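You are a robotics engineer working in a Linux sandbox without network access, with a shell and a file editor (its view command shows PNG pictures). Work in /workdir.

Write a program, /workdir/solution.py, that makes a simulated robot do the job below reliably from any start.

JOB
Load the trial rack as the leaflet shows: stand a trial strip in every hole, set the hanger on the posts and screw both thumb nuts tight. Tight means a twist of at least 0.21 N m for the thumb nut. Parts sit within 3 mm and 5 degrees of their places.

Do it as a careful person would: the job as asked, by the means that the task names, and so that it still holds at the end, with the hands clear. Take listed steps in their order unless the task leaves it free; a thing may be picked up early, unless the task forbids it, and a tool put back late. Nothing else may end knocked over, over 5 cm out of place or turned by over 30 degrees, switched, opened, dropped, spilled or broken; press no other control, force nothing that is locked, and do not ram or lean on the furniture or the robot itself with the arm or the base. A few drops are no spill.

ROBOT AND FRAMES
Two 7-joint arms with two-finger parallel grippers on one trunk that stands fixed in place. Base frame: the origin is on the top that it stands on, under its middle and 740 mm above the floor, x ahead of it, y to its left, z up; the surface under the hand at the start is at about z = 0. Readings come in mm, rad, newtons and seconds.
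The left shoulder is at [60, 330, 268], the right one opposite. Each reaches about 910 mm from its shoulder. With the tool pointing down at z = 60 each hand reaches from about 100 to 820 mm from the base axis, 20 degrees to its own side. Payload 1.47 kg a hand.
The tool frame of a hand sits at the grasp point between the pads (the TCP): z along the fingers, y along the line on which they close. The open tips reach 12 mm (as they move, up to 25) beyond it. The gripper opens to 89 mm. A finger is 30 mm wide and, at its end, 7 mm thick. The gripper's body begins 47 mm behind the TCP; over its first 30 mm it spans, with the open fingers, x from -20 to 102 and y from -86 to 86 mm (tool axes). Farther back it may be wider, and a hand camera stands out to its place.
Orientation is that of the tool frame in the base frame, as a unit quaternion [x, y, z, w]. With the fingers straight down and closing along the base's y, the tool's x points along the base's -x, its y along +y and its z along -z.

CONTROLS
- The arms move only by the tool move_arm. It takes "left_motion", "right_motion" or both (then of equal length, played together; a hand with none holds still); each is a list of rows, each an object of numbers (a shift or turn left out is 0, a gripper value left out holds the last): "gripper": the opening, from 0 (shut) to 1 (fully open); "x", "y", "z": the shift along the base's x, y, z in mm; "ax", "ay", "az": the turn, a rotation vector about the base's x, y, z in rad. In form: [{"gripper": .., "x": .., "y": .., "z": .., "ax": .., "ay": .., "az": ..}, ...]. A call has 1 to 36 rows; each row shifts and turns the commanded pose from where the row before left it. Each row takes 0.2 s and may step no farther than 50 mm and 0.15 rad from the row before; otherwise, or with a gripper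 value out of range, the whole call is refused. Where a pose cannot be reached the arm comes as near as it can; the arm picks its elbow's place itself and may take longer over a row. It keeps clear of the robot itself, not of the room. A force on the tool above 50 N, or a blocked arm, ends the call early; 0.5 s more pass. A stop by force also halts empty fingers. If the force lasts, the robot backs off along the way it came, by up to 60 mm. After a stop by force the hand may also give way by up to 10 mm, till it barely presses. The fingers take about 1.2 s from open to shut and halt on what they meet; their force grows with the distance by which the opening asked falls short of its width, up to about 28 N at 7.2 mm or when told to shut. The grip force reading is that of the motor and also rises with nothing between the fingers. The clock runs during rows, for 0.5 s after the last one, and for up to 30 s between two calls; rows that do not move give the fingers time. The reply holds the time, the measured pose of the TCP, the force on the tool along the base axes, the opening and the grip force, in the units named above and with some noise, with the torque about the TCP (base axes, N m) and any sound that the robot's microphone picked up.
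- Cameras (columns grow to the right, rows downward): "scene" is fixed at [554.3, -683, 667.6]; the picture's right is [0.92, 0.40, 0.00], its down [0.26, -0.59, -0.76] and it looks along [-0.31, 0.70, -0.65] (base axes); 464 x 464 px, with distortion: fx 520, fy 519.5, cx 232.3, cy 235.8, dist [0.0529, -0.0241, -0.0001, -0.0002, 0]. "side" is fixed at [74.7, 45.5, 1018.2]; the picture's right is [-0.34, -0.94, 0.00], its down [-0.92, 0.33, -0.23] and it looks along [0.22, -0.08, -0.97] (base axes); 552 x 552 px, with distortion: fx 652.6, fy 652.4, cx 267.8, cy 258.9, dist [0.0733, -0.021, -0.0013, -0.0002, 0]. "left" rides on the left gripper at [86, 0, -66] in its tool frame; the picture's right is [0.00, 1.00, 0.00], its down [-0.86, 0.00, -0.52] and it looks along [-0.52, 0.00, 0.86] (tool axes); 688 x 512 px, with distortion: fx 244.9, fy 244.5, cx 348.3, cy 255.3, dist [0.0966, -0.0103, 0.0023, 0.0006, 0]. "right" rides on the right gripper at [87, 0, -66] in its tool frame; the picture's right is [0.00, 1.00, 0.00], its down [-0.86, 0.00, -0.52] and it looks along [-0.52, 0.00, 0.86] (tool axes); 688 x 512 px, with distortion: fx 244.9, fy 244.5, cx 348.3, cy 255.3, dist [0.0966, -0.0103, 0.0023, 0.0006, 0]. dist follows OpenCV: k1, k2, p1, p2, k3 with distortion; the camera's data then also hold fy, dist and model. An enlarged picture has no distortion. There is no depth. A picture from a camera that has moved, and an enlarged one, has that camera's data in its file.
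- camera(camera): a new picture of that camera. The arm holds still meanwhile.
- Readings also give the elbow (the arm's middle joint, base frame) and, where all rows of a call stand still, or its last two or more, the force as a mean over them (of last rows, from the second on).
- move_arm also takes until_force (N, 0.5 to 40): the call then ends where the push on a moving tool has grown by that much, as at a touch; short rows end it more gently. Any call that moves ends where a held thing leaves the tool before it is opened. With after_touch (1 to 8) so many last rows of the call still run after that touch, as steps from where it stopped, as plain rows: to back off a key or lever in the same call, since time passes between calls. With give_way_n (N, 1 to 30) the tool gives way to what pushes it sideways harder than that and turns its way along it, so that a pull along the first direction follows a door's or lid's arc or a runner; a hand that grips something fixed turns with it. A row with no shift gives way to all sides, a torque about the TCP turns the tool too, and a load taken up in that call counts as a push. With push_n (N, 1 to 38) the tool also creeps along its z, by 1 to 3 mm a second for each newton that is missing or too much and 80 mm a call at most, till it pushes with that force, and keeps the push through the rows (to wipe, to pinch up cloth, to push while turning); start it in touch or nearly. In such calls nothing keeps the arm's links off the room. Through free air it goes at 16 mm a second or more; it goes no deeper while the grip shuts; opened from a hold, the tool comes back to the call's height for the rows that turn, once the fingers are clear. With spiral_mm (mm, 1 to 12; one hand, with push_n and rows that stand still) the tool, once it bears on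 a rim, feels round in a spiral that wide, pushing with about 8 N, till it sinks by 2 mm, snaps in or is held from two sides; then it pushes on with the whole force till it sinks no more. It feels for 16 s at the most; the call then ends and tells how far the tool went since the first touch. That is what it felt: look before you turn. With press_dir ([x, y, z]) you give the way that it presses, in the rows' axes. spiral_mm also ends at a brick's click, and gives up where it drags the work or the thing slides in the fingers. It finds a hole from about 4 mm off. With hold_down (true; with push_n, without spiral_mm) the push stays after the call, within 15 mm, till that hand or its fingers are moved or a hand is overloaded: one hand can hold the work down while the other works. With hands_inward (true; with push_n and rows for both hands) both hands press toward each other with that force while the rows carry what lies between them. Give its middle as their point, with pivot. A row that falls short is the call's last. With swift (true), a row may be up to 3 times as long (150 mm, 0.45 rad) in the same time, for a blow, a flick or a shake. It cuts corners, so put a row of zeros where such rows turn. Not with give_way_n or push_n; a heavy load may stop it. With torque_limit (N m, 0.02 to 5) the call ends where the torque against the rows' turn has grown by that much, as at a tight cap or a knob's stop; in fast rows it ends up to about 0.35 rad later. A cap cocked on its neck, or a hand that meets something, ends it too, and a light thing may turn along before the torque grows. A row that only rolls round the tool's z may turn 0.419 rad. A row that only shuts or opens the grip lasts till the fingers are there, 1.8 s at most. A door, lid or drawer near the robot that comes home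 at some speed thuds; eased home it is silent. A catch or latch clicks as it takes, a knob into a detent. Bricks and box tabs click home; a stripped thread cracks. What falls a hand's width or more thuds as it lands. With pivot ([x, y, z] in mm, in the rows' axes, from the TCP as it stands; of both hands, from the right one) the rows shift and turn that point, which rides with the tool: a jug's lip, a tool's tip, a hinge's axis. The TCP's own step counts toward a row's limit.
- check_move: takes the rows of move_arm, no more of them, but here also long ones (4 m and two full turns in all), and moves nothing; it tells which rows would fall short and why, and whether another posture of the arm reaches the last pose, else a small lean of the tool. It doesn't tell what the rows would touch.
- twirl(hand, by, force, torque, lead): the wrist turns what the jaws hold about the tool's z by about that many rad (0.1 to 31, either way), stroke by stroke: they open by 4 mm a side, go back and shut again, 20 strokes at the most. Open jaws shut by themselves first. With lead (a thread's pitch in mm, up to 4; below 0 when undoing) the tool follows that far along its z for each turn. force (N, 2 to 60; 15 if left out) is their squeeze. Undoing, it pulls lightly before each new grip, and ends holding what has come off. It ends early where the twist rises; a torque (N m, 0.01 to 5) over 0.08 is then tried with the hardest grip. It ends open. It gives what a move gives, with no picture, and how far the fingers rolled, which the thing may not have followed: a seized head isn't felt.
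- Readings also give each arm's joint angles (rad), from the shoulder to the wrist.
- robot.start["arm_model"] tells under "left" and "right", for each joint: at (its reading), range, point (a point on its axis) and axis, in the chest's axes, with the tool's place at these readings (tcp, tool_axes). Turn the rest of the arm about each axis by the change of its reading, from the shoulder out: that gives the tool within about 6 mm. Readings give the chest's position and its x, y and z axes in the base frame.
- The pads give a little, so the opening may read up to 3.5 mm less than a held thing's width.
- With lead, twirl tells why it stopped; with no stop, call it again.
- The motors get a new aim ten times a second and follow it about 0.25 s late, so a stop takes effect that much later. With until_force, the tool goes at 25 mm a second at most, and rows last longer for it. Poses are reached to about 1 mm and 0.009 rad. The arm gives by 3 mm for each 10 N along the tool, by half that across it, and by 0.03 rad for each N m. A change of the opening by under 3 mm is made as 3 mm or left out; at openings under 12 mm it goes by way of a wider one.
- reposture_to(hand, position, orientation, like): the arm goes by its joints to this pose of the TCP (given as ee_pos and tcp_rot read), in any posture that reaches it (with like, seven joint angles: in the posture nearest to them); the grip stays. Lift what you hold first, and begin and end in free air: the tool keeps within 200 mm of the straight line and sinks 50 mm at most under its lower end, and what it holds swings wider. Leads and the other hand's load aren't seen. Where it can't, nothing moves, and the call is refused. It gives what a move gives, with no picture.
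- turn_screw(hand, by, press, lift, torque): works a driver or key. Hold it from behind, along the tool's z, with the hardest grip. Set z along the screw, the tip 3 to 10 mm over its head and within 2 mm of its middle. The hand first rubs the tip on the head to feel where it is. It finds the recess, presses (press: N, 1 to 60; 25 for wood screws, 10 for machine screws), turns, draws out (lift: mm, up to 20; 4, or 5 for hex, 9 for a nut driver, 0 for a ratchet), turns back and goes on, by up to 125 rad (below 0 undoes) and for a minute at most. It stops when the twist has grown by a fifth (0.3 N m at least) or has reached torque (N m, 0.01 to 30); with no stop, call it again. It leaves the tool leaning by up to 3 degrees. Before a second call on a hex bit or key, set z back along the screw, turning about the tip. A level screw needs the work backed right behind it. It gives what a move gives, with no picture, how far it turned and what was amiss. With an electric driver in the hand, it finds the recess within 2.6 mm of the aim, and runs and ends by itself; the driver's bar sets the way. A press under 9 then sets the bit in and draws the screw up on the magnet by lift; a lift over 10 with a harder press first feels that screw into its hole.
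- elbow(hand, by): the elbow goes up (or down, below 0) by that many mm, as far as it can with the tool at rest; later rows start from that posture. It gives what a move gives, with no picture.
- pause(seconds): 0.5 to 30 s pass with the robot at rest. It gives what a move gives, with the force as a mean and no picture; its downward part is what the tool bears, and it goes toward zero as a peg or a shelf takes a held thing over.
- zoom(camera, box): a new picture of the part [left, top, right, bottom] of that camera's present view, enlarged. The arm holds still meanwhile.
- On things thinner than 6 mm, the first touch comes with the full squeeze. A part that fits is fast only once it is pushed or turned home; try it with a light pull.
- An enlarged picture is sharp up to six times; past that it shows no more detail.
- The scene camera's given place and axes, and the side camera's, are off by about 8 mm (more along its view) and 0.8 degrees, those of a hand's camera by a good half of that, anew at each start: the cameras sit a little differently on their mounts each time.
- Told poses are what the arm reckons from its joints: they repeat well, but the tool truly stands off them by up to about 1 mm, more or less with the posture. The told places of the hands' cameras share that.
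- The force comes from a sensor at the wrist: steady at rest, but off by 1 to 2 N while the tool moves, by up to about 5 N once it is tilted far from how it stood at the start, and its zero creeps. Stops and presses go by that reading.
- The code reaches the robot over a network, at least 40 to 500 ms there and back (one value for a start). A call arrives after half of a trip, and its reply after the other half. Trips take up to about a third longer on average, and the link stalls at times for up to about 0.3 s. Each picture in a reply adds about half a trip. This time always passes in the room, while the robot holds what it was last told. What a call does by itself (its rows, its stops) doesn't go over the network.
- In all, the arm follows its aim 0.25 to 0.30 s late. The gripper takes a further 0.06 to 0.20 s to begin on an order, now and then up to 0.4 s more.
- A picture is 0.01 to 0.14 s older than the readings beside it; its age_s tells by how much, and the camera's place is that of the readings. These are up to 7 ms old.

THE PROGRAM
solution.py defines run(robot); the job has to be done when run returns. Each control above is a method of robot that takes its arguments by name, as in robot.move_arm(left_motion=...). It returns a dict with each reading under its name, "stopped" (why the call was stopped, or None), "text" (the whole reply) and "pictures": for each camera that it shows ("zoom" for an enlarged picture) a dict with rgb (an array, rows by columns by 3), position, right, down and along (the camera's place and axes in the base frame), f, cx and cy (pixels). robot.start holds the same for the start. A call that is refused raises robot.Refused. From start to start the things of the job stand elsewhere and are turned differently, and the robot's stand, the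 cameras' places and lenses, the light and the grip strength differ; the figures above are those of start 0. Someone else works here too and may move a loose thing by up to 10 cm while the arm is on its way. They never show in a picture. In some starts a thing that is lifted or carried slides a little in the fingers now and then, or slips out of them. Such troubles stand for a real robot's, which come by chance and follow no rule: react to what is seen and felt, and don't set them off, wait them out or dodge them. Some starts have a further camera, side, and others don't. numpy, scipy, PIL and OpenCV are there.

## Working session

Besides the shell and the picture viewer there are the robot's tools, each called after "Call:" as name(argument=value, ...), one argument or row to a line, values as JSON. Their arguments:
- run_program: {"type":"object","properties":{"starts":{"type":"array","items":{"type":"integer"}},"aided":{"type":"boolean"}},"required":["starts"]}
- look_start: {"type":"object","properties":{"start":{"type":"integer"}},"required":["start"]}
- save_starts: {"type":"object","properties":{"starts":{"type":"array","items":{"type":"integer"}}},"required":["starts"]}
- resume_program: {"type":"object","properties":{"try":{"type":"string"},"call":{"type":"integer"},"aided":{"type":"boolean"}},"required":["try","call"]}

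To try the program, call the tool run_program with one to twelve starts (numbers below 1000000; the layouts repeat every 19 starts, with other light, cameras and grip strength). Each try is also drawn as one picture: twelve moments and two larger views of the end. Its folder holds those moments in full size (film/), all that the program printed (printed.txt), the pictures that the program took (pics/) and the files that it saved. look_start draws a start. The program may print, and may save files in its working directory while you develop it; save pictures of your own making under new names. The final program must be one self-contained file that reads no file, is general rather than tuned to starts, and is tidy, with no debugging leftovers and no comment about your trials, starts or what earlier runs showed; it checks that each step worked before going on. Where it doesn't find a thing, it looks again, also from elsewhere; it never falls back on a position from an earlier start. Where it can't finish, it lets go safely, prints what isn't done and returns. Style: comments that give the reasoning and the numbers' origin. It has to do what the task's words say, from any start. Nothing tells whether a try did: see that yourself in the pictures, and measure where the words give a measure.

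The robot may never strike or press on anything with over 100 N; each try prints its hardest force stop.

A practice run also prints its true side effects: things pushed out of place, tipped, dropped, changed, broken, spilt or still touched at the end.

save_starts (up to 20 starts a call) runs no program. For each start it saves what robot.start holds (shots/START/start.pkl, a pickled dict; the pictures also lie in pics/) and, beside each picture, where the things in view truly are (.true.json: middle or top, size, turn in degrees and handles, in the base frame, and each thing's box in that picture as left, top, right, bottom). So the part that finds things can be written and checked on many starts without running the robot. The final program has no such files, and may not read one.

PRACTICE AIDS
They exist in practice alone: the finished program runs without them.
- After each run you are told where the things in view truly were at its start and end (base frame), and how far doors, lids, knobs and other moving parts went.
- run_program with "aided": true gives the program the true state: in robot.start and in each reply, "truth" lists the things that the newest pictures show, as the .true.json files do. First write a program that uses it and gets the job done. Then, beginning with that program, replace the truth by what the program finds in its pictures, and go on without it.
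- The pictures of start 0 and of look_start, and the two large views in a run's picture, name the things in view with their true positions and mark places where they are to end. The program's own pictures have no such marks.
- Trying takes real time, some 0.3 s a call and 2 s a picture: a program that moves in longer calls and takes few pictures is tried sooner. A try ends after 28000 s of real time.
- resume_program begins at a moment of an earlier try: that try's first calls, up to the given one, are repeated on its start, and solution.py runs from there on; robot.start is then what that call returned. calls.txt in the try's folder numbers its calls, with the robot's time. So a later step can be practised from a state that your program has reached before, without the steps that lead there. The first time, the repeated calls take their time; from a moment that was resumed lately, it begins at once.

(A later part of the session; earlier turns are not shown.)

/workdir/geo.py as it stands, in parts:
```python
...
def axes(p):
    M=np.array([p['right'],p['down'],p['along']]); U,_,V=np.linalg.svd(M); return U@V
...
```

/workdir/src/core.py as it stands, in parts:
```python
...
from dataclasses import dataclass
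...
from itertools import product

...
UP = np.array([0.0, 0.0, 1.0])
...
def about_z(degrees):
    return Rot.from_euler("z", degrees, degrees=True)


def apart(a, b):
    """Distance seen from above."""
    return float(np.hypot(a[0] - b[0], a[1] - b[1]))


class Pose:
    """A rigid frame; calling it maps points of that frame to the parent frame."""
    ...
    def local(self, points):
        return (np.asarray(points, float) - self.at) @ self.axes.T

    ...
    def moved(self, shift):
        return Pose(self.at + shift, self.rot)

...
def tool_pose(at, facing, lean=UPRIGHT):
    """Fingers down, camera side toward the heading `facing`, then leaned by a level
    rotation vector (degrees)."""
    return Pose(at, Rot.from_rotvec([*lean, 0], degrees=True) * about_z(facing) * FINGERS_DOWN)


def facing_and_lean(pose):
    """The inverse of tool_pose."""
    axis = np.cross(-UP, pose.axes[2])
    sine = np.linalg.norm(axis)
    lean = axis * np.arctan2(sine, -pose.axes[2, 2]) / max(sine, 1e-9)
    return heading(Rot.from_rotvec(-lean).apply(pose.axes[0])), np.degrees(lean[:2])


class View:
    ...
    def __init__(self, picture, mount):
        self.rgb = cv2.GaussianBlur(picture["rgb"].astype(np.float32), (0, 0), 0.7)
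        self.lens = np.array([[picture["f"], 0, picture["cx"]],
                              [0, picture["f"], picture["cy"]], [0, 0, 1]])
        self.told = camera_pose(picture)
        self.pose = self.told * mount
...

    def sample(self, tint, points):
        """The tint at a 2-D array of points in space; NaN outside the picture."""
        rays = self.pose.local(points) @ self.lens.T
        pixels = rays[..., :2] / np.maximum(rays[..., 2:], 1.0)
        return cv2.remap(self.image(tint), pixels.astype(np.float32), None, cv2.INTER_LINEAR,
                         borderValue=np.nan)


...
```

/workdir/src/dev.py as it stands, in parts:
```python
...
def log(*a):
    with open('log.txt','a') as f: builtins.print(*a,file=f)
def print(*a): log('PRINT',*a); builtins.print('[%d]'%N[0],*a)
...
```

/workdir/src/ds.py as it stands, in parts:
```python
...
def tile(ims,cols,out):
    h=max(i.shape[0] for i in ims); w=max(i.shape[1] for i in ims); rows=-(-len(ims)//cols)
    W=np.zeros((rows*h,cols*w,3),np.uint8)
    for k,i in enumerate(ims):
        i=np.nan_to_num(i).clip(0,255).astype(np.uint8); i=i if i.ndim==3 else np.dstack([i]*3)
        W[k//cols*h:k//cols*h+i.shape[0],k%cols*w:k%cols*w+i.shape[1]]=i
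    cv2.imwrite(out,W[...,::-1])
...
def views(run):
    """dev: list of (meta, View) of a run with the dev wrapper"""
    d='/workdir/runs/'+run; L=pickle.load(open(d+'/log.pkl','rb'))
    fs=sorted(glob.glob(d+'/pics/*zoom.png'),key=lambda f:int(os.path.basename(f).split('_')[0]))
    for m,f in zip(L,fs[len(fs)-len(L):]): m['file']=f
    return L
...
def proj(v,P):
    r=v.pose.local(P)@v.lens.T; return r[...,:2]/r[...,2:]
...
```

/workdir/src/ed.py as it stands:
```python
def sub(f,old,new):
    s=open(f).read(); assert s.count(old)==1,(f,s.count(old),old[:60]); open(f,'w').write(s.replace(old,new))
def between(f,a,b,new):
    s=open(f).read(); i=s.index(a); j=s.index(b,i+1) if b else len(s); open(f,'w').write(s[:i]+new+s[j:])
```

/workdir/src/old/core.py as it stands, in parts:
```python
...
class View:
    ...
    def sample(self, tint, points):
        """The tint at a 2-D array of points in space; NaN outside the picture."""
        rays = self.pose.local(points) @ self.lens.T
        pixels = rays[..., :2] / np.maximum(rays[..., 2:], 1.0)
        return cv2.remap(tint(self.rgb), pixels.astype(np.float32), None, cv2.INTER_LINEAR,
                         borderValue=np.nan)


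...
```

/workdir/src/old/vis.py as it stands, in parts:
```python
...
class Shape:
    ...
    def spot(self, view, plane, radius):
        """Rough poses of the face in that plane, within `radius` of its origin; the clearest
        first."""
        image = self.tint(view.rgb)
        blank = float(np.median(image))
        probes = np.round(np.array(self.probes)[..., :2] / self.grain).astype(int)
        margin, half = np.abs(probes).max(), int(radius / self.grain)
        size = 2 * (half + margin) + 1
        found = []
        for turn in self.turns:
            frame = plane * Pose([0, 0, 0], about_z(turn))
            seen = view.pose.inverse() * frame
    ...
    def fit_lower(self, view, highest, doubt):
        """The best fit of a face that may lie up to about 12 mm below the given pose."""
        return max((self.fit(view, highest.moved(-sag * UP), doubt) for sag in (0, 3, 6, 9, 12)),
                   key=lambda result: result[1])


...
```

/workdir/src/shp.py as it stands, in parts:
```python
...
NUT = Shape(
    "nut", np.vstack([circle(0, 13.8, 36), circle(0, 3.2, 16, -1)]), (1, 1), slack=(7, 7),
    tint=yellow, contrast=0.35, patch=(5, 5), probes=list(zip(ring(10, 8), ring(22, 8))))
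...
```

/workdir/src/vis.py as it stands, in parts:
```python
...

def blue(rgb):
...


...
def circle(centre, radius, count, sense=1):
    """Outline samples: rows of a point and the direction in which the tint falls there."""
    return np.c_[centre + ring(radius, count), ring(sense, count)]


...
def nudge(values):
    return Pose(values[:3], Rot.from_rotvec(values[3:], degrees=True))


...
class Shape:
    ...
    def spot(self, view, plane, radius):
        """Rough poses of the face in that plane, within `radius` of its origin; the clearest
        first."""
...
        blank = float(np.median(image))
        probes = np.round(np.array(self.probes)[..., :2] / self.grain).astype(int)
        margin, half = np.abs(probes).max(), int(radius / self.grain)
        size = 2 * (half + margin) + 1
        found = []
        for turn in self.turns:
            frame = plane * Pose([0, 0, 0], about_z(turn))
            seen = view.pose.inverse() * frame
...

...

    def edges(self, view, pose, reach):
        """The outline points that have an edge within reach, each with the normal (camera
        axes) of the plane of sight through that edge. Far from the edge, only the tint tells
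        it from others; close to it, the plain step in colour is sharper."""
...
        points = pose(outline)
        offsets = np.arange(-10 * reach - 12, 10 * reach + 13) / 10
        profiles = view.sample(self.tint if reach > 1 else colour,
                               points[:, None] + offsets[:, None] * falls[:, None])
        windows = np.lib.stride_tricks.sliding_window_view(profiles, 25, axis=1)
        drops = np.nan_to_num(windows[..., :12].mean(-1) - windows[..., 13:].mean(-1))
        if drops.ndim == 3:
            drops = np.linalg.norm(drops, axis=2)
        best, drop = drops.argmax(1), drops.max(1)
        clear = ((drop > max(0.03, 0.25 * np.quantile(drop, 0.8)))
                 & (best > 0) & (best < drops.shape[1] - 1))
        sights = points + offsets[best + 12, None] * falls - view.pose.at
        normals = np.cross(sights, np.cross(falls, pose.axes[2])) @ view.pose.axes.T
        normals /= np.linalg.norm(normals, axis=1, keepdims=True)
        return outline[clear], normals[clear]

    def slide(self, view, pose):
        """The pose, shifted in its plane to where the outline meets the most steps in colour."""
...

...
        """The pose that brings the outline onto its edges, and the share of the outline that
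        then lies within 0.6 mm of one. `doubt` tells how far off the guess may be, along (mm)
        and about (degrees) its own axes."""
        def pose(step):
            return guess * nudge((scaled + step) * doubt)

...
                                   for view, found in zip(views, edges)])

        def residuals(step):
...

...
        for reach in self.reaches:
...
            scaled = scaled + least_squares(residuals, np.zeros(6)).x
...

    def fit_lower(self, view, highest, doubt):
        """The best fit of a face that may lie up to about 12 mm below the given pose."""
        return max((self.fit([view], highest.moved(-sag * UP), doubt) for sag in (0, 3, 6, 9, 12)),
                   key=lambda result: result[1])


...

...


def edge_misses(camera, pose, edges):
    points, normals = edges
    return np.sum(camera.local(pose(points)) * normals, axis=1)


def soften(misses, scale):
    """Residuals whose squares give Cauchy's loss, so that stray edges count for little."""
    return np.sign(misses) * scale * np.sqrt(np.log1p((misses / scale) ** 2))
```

View /workdir/v/m1.png

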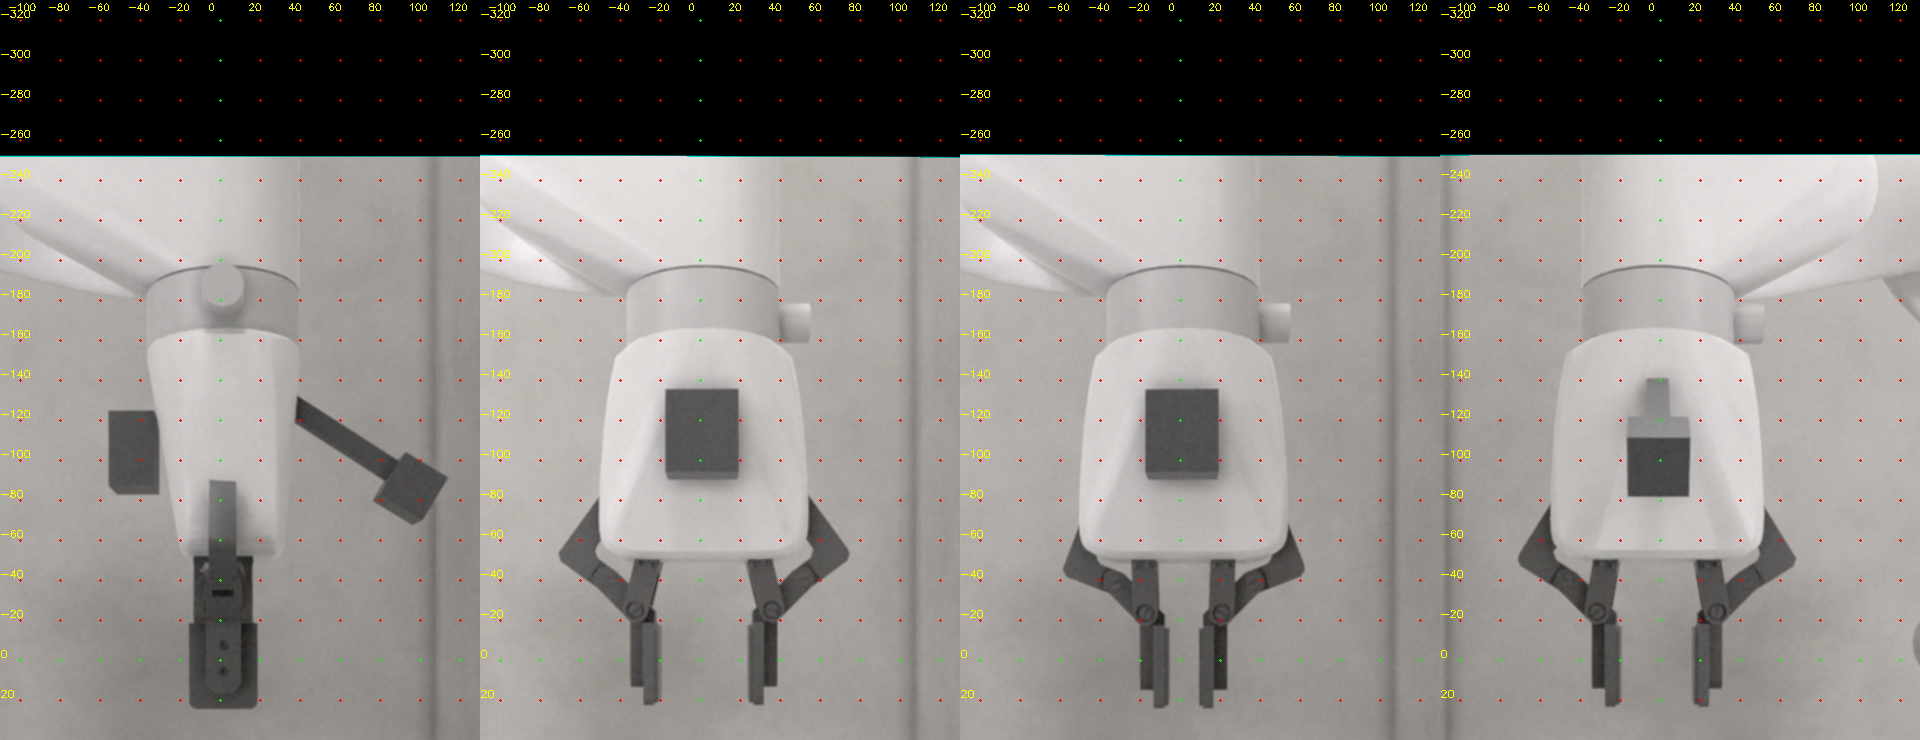

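```bash
cd /workdir/src; mkdir -p old; cp core.py vis.py shp.py arm.py job.py old/; cat > e.py <<'EOF'
from ed import *
f='vis.py'
sub(f,'''def blue(rgb):
    return np.log(rgb + 8) @ np.float32([0, -1, 1])
''','''def blue(rgb):
    """Glare can bleach the hanger's bright plate, so overexposure counts as its tint."""
    return np.log(rgb + 8) @ np.float32([0, -1, 1]) + (rgb[..., 1] - 230).clip(0) / 200
''')
between(f,"    def edges(","        points = pose(outline)",'''    def contour(self, camera, coarse):
        """The outline samples as they show from that point of the part's frame."""
        points, falls = self.outline[:, :3].copy(), self.outline[:, 3:]
        if coarse:  # a side that faces the camera has the tint too
            points[np.sum(falls * (camera - points), axis=1) > 0, 2] = -self.thickness
        return points, falls

    def edges(self, view, pose, reach):
        """The outline points that have an edge within reach, each with the normal (camera
        axes) of the plane of sight through that edge. Far from the edge, only the tint tells
        it from others; close to it, the plain step in colour is sharper."""
        outline, falls = self.contour(pose.local(view.pose.at), reach > 1)
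        falls = pose.rot.apply(falls)
''')
between(f,"    def fit(","    def fit_lower",'''    def fit(self, views, guess, doubt):
        """The pose that brings the outline onto its edges, and the share of the outline that
        then lies within 0.6 mm of one. `doubt` tells how far off the guess may be, along (mm)
        and about (degrees) its own axes."""
        def pose(step):
            return guess * nudge((scaled + step) * doubt)

        def misses(step):
            return np.concatenate([edge_misses(view.pose, pose(step), found)
                                   for view, found in zip(views, edges)])

        def residuals(step):
            return np.r_[soften(misses(step), reach / 4), 0.3 * (scaled + step)]

        guess, scaled = self.slide(views[0], guess), np.zeros(6)
        for reach in self.reaches:
            edges = [self.edges(view, pose(0), reach) for view in views]
            scaled = scaled + least_squares(residuals, np.zeros(6)).x
        return pose(0), np.sum(np.abs(misses(0)) < 0.6) / len(self.outline) / len(views)

''')
sub(f,"self.fit(view, highest","self.fit([view], highest")
sub(f,'''def edge_misses(''','''class Turned(Shape):
    """A round part seen from any side. Its outline samples are circles about z, each falling
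    halfway between the flat face and the round side that meet there."""

    def contour(self, camera, coarse):
        points, falls = self.outline[:, :3], self.outline[:, 3:]
        toward = falls * (camera - points)
        side, face = toward[:, :2].sum(axis=1) > 0, toward[:, 2] > 0
        bore = np.sum(falls[:, :2] * points[:, :2], axis=1) < 0
        shown = (side != face) & ~bore if coarse else face | side & ~bore
        across = np.cross(camera - points, np.cross(falls, UP))
        across *= np.sum(across * falls, axis=1, keepdims=True)
        return points[shown], (across / np.linalg.norm(across, axis=1, keepdims=True))[shown]


def edge_misses(''')
f='core.py'
sub(f,"        self.pose = self.told * mount\n","        self.pose = self.told * mount\n        self.image = cache(lambda tint: tint(self.rgb))\n")
sub(f,"cv2.remap(tint(self.rgb),","cv2.remap(self.image(tint),")
sub(f,"from itertools","from functools import cache\nfrom itertools")
sub('vis.py',"image = self.tint(view.rgb)","image = view.image(self.tint)")
EOF
python3 e.py; python3 --version; cat > c12.py <<'EOF'
from ds import *
def rim(r,z,count,face,sense=1): return circle([0,0,z],r,count,sense)+[0,0,0,0,0,face]
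def mk(R=13.8,h=10,r=7.5,b=3.2):
    return Turned("nut",np.vstack([rim(R,7,36,1),rim(R,7-h,36,-1),rim(r,-7,18,-1),rim(b,7,18,1,-1),rim(b,-7,18,-1,-1)]),(8,5,3,2,1,1),tint=yellow)
S=mk()
def starts():
    return [Rot.identity(),Rot.from_euler('x',180,degrees=True)]+[Rot.from_euler('yz',(t,a),degrees=True) for t in(35,90,145) for a in range(0,360,60)]
def show(v,p,S=S):
    c=proj(v,p.at); k=150/(v.lens[0,0]*22/v.pose.local(p.at)[2])
    im=cv2.warpAffine(v.rgb,np.array([[k,0,150-k*c[0]],[0,k,150-k*c[1]]]),(300,300)).astype(np.uint8)
    for q in proj(v,p(S.contour(p.local(v.pose.at),False)[0])): cv2.circle(im,tuple((150+k*(q-c)).round().astype(int).tolist()),1,(0,255,255),-1)
    return im
tilt=lambda p:np.degrees(np.arccos(p.axes[2,2]))
if __name__=='__main__':
  ims=[]
  for run,idx,c in(('027_start97',(85,87),(162,-169)),('027_start97',(85,88),(162,-169)),('027_start130',(82,84),(317,-221)),('027_start131',(85,86),(210,116)),('027_start97',(82,83),(112,-82)),('027_start99',(93,96),(403,-150))):
    L=views(run); V=[view(L[i]) for i in idx]; t=time.time()
    R=sorted([S.fit(V,Pose([c[0]+2,c[1]-2,10],r),(10,10,10,40,40,0)) for r in starts()],key=lambda r:-r[1])
    print(run,'%.1fs'%(time.time()-t),R[0][0].at,[(round(tilt(p)),round(s*126)) for p,s in R[:14]]); ims+=[show(v,R[0][0]) for v in V]
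  tile(ims,6,'../v/m1.png')
EOF
python3 c12.py
```

```text
Python 3.13.15
027_start97 2.1s [ 161.79 -169.89    7.97] [(179, 68), (179, 68), (179, 68), (1, 50), (1, 49), (1, 48), (142, 38), (3, 38), (128, 38), (46, 37), (49, 36), (47, 35), (49, 34), (129, 33)]
027_start97 1.7s [ 161.9  -169.77    7.49] [(180, 70), (180, 70), (180, 70), (180, 70), (180, 70), (0, 52), (0, 50), (132, 40), (132, 39), (132, 39), (48, 38), (47, 38), (50, 36), (47, 36)]
027_start130 1.9s [ 314.84 -220.55    8.1 ] [(28, 64), (152, 63), (21, 61), (152, 61), (146, 34), (146, 34), (52, 34), (38, 33), (143, 33), (34, 32), (49, 32), (158, 32), (31, 32), (134, 32)]
027_start131 1.5s [209.24 114.36   8.91] [(19, 68), (19, 68), (19, 68), (19, 67), (161, 52), (148, 40), (148, 40), (148, 39), (131, 36), (130, 36), (132, 35), (31, 34), (48, 34), (131, 34)]
027_start97 1.8s [112.09 -83.45   6.91] [(1, 61), (0, 60), (57, 32), (57, 32), (123, 32), (58, 30), (134, 30), (133, 30), (45, 30), (134, 30), (132, 30), (137, 30), (40, 30), (132, 30)]
027_start99 2.6s [ 403.37 -150.01    7.89] [(1, 56), (13, 51), (174, 50), (150, 29), (136, 28), (150, 28), (28, 28), (149, 27), (29, 26), (46, 26), (136, 26), (148, 26), (33, 26), (30, 26)]
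```

View /workdir/v/m1.png

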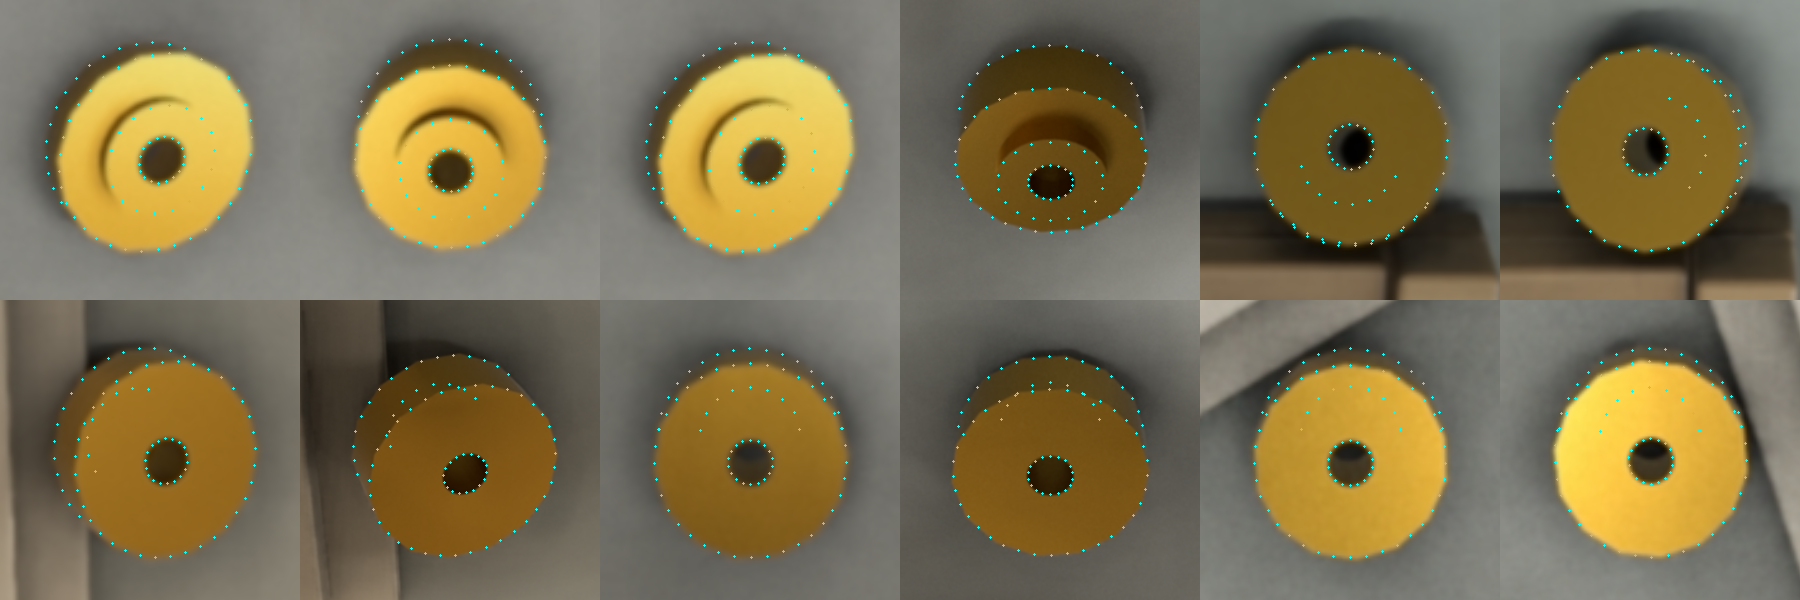

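```bash
cd /workdir/src; cat > c13.py <<'EOF'
from c12 import *
import re,sys
V=lambda s:np.array(s.split(),float)
def cases():
  for d in sorted(glob.glob('../runs/02[457]_start*')):
    L=views(d[8:]); w=''; S_=[]; pre=None; T=[]
    for l in open(d+'/log.txt'):
        m=re.match(r'\d+ \d+ ([LR]) (\S+) \[(.*?)\] (\S+) \[(.*?)\]',l)
        if 'ZOOM' in l and 'sight<seat<start_nut' in l: S_.append([L[int(l.split()[2])]])
        if 'fit stud' in l: S_[-1].append(V(l.split('[')[1].split(']')[0]))
        if not m: continue
        w=m[2]; P=tool_pose(V(m[3]),float(m[4]),V(m[5]))
        if w.startswith('grip<pick_up<start_nut'): S_=[]; T=[]
        if w=='sink<seat<start_nut':
            if 'STOP' in l: T.append(P)
            else: pre=P
            op=float(l.split(' op ')[1].split()[0])
        if w=='grip<start_nut' and S_: yield d[8:],S_,pre,T,op
if __name__=='__main__':
  E=[];ims=[]
  F=mk(); F.reaches=(1,1); F.slack=(7,7); C=mk(); C.reaches=(6,3,1,1)
  for d,S_,pre,T,op in cases():
    if d=='027_start97' and len(T)==1 and S_[0][0]['n']>700: continue
    m=S_[0][0]; stud=np.mean([s[1] for s in S_],axis=0); v=view(m); tool=nudge(m['tool']); prior=tool*nudge(m['held']); mid=prior*Pose([0,0,-7])
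    err=lambda b:about_z(-pre.yaw).apply(pre(tool.local(b))-stud)[:2]
    a=NUT.fit_lower(v,prior,(2,2,2,0,0,0))[0]
    b,sb=F.fit_lower(v,mid,(2,2,2,0,0,0)); c,sc=F.fit([v],b,(2,2,2,3,3,0)); e,se=C.fit([v],mid,(2,2,2,3,3,0))
    ray=a.at-v.pose.at; ray/=np.linalg.norm(ray); r=a.moved(ray*((prior.at-a.at)@ray))
    row=np.r_[err(prior([0,0,-14])),err(a([0,0,-14])),err(r([0,0,-14])),err(b([0,0,-7])),err(c([0,0,-7])),err(e([0,0,-7]))]; E.append(np.r_[row,len(T)])
    if len(T)>3: print(d,op,len(T),'lean %2.0f'%np.linalg.norm(facing_and_lean(pre)[1]),row[::2].round(1),row[1::2].round(1),'tilt %.1f'%tilt(c),'%.2f %.2f %.2f'%(sb,sc,se)); ims.append(show(v,c))
  E=np.array(E)
  for X in (E,E[E[:,-1]>2]): print(len(X),'x mean',X[:,:-1:2].mean(0),'sd',X[:,:-1:2].std(0),'y mean',X[:,1::2].mean(0),'sd',X[:,1::2].std(0))
  tile(ims[:12],6,'../v/m1.png')
EOF
python3 c13.py
```

```text
024_start57 27.5 6 lean  1 [-0.3 -0.5 -0.3 -0.5 -0.7 -0.7] [0.9 1.1 1.1 1.1 1.  1. ] tilt 1.1 0.48 0.49 0.49
024_start57 27.5 5 lean 11 [ 0.3 -0.7  0.2 -0.6 -0.6 -0.6] [0.9 0.3 0.3 0.3 0.3 0.3] tilt 0.2 0.55 0.54 0.54
024_start59 26.0 15 lean  0 [-0.2 -0.6 -0.3 -0.5 -0.8 -0.9] [0.  0.7 0.7 0.6 0.6 0.6] tilt 0.2 0.47 0.47 0.47
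024_start60 26.0 5 lean  1 [ 1.1 -1.6  0.8 -0.  -0.3 -0.1] [0.1 0.6 0.6 0.6 0.6 0.6] tilt 0.4 0.47 0.47 0.47
024_start60 28.1 4 lean  1 [-1.  -1.  -0.8 -1.1 -1.1 -1.1] [2.1 0.2 0.2 0.2 0.2 0.1] tilt 0.5 0.58 0.58 0.57
024_start65 27.5 6 lean 10 [-0.  -0.3 -0.1 -0.5  0.1  0.1] [-0.5  0.2  0.2  0.3  0.3  0.3] tilt 0.3 0.56 0.54 0.53
025_start82 26.0 15 lean  1 [-1.6 -1.  -1.2 -1.  -1.6 -1.7] [ 0.4 -0.3 -0.3 -0.3 -0.3 -0.3] tilt 0.5 0.48 0.48 0.48
025_start83 26.0 4 lean  0 [ 0.1 -0.9 -0.  -0.4 -0.7 -0.6] [ 0.1 -0.3 -0.3 -0.3 -0.3 -0.2] tilt 0.9 0.50 0.50 0.50
025_start88 27.7 6 lean  0 [-0.1 -0.2  0.  -0.  -0.2 -0.2] [-0.4  0.5  0.5  0.5  0.6  0.6] tilt 0.6 0.50 0.50 0.50
025_start88 25.9 14 lean  0 [ 0.1 -0.6 -0.1 -0.6 -0.8 -0.7] [-1.7 -1.2 -1.3 -1.2 -1.3 -1.3] tilt 0.5 0.45 0.45 0.45
025_start89 27.9 7 lean  0 [-0.4 -0.7 -0.7 -0.9 -0.7 -0.7] [1.4 0.6 0.6 0.6 0.6 0.6] tilt 0.4 0.50 0.49 0.49
025_start91 25.9 7 lean 10 [-0.  -1.3  0.1 -0.4 -0.7 -0.6] [0.5 0.4 0.4 0.4 0.3 0.3] tilt 0.6 0.46 0.45 0.45
025_start91 25.6 4 lean  0 [ 1.1 -0.9  0.2 -0.7 -0.7 -0.6] [0.5 0.3 0.4 0.3 0.3 0.3] tilt 0.1 0.46 0.46 0.44
025_start93 26.0 5 lean  2 [ 1.3 -0.2  1.1  0.   0.1  0.1] [-1.1  0.7  0.7  0.7  0.7  0.6] tilt 0.4 0.52 0.52 0.52
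025_start94 27.5 6 lean  0 [-1.1 -0.2 -0.3 -0.2 -0.4 -0.4] [-0.   0.3  0.3  0.3  0.5  0.5] tilt 1.1 0.50 0.50 0.50
027_start120 25.7 6 lean  1 [ 1.4 -0.3  0.9 -0.1 -0.   0. ] [-0.6 -0.5 -0.5 -0.5 -0.5 -0.5] tilt 0.2 0.48 0.48 0.48
55 x mean [-0.19 -0.5  -0.16 -0.39 -0.52 -0.52] sd [1.24 0.37 0.86 0.45 0.53 0.5 ] y mean [0.23 0.09 0.09 0.08 0.09 0.09] sd [0.89 0.39 0.39 0.39 0.4  0.39]
16 x mean [ 0.04 -0.7  -0.03 -0.47 -0.59 -0.55] sd [0.83 0.4  0.58 0.35 0.43 0.45] y mean [0.16 0.23 0.23 0.23 0.23 0.23] sd [0.9  0.55 0.55 0.55 0.55 0.54]
```

```bash
cd /workdir/src; cat > c14.py <<'EOF'
from c12 import *
C=mk(); C.reaches=(8,4,2,1,1); ims=[]
for run in('025_start81','027_start130'):
    L=[m for m in views(run) if 'sight<seat<start_nut' in m['tag']]
    for m in L[1:9:4]:
        v=view(m); tool=nudge(m['tool']); prior=tool*nudge(m['held']); mid=prior*Pose([0,0,-7])
        a=NUT.fit_lower(v,prior,(2,2,2,0,0,0))[0]; b,sb=C.fit([v],mid,(2,2,2,0,0,0)); c,sc=C.fit([v],mid,(2,2,2,3,3,0))
        t=min((t for t in m['truth'] if 'nut' in t['name']),key=lambda t:-t['centre'][2])
        print(run,'prior',mid.at,'face',a([0,0,-7]),'solid',b.at,c.at,'%.1f %.2f %.2f'%(tilt(c),sb,sc),t['centre'],t['tilt']); ims.append(show(v,c))
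P=[];Nn=[]
for d in sorted(glob.glob('../runs/02[57]_start*')):
    for m in views(d[8:]):
        if 'find_nut' in m['tag']:
            v=view(m); rack=nudge(m['rack']); stud=min((rack([0,e*93,70]) for e in(1,-1)),key=lambda s:apart(s,m['tool']))
            p,s=C.fit_lower(v,Pose(stud),(2,2,3,0,0,0))
            t=[t['centre'] for t in m['truth'] if 'nut' in t['name'] and apart(t['centre'],stud)<8]
            if t: P.append((s,apart(p.at,stud),p.at[2]-t[0][2],t[0][2])); 
            else: Nn.append((s,apart(p.at,stud)))
            if t and (s<.36 or abs(P[-1][2])>2) and len(ims)<12: ims.append(show(v,p))
for A in(P,Nn): print(len(A),np.quantile(A,[0,.05,.5,.95,1],axis=0).T)
tile(ims,6,'../v/m1.png')
EOF
python3 c14.py
```

```text
025_start81 prior [ 295.37 -105.41  157.71] face [ 293.29 -102.54  156.88] solid [ 294.8  -103.69  157.97] [ 295.08 -104.    158.21] 0.5 0.48 0.48 [295.0, -105.0, 158.0] 1
025_start81 prior [ 295.21 -105.69  159.21] face [ 294.84 -105.17  158.54] solid [ 296.17 -106.19  159.5 ] [ 296.24 -106.31  159.57] 0.5 0.49 0.48 [297.0, -108.0, 160.0] 1
027_start130 prior [253.74 -39.46 159.59] face [253.84 -38.2  159.69] solid [253.79 -40.09 159.14] [253.65 -40.19 159.12] 0.8 0.44 0.44 [253.0, -42.0, 158.0] 1
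027_start130 prior [252.97 -39.23 159.54] face [252.73 -39.03 159.52] solid [252.64 -40.62 159.06] [252.54 -40.62 159.07] 0.8 0.43 0.43 [252.0, -43.0, 158.0] 1
122 [[  0.42   0.44   0.48   0.54   0.56]
 [  0.07   0.19   0.83   1.69   2.24]
 [ -0.73  -0.45   0.14   0.92   1.27]
 [122.   122.   128.   128.   128.  ]]
35 [[0.13 0.13 0.23 0.27 0.33]
 [1.41 3.46 5.31 6.73 7.55]]
```

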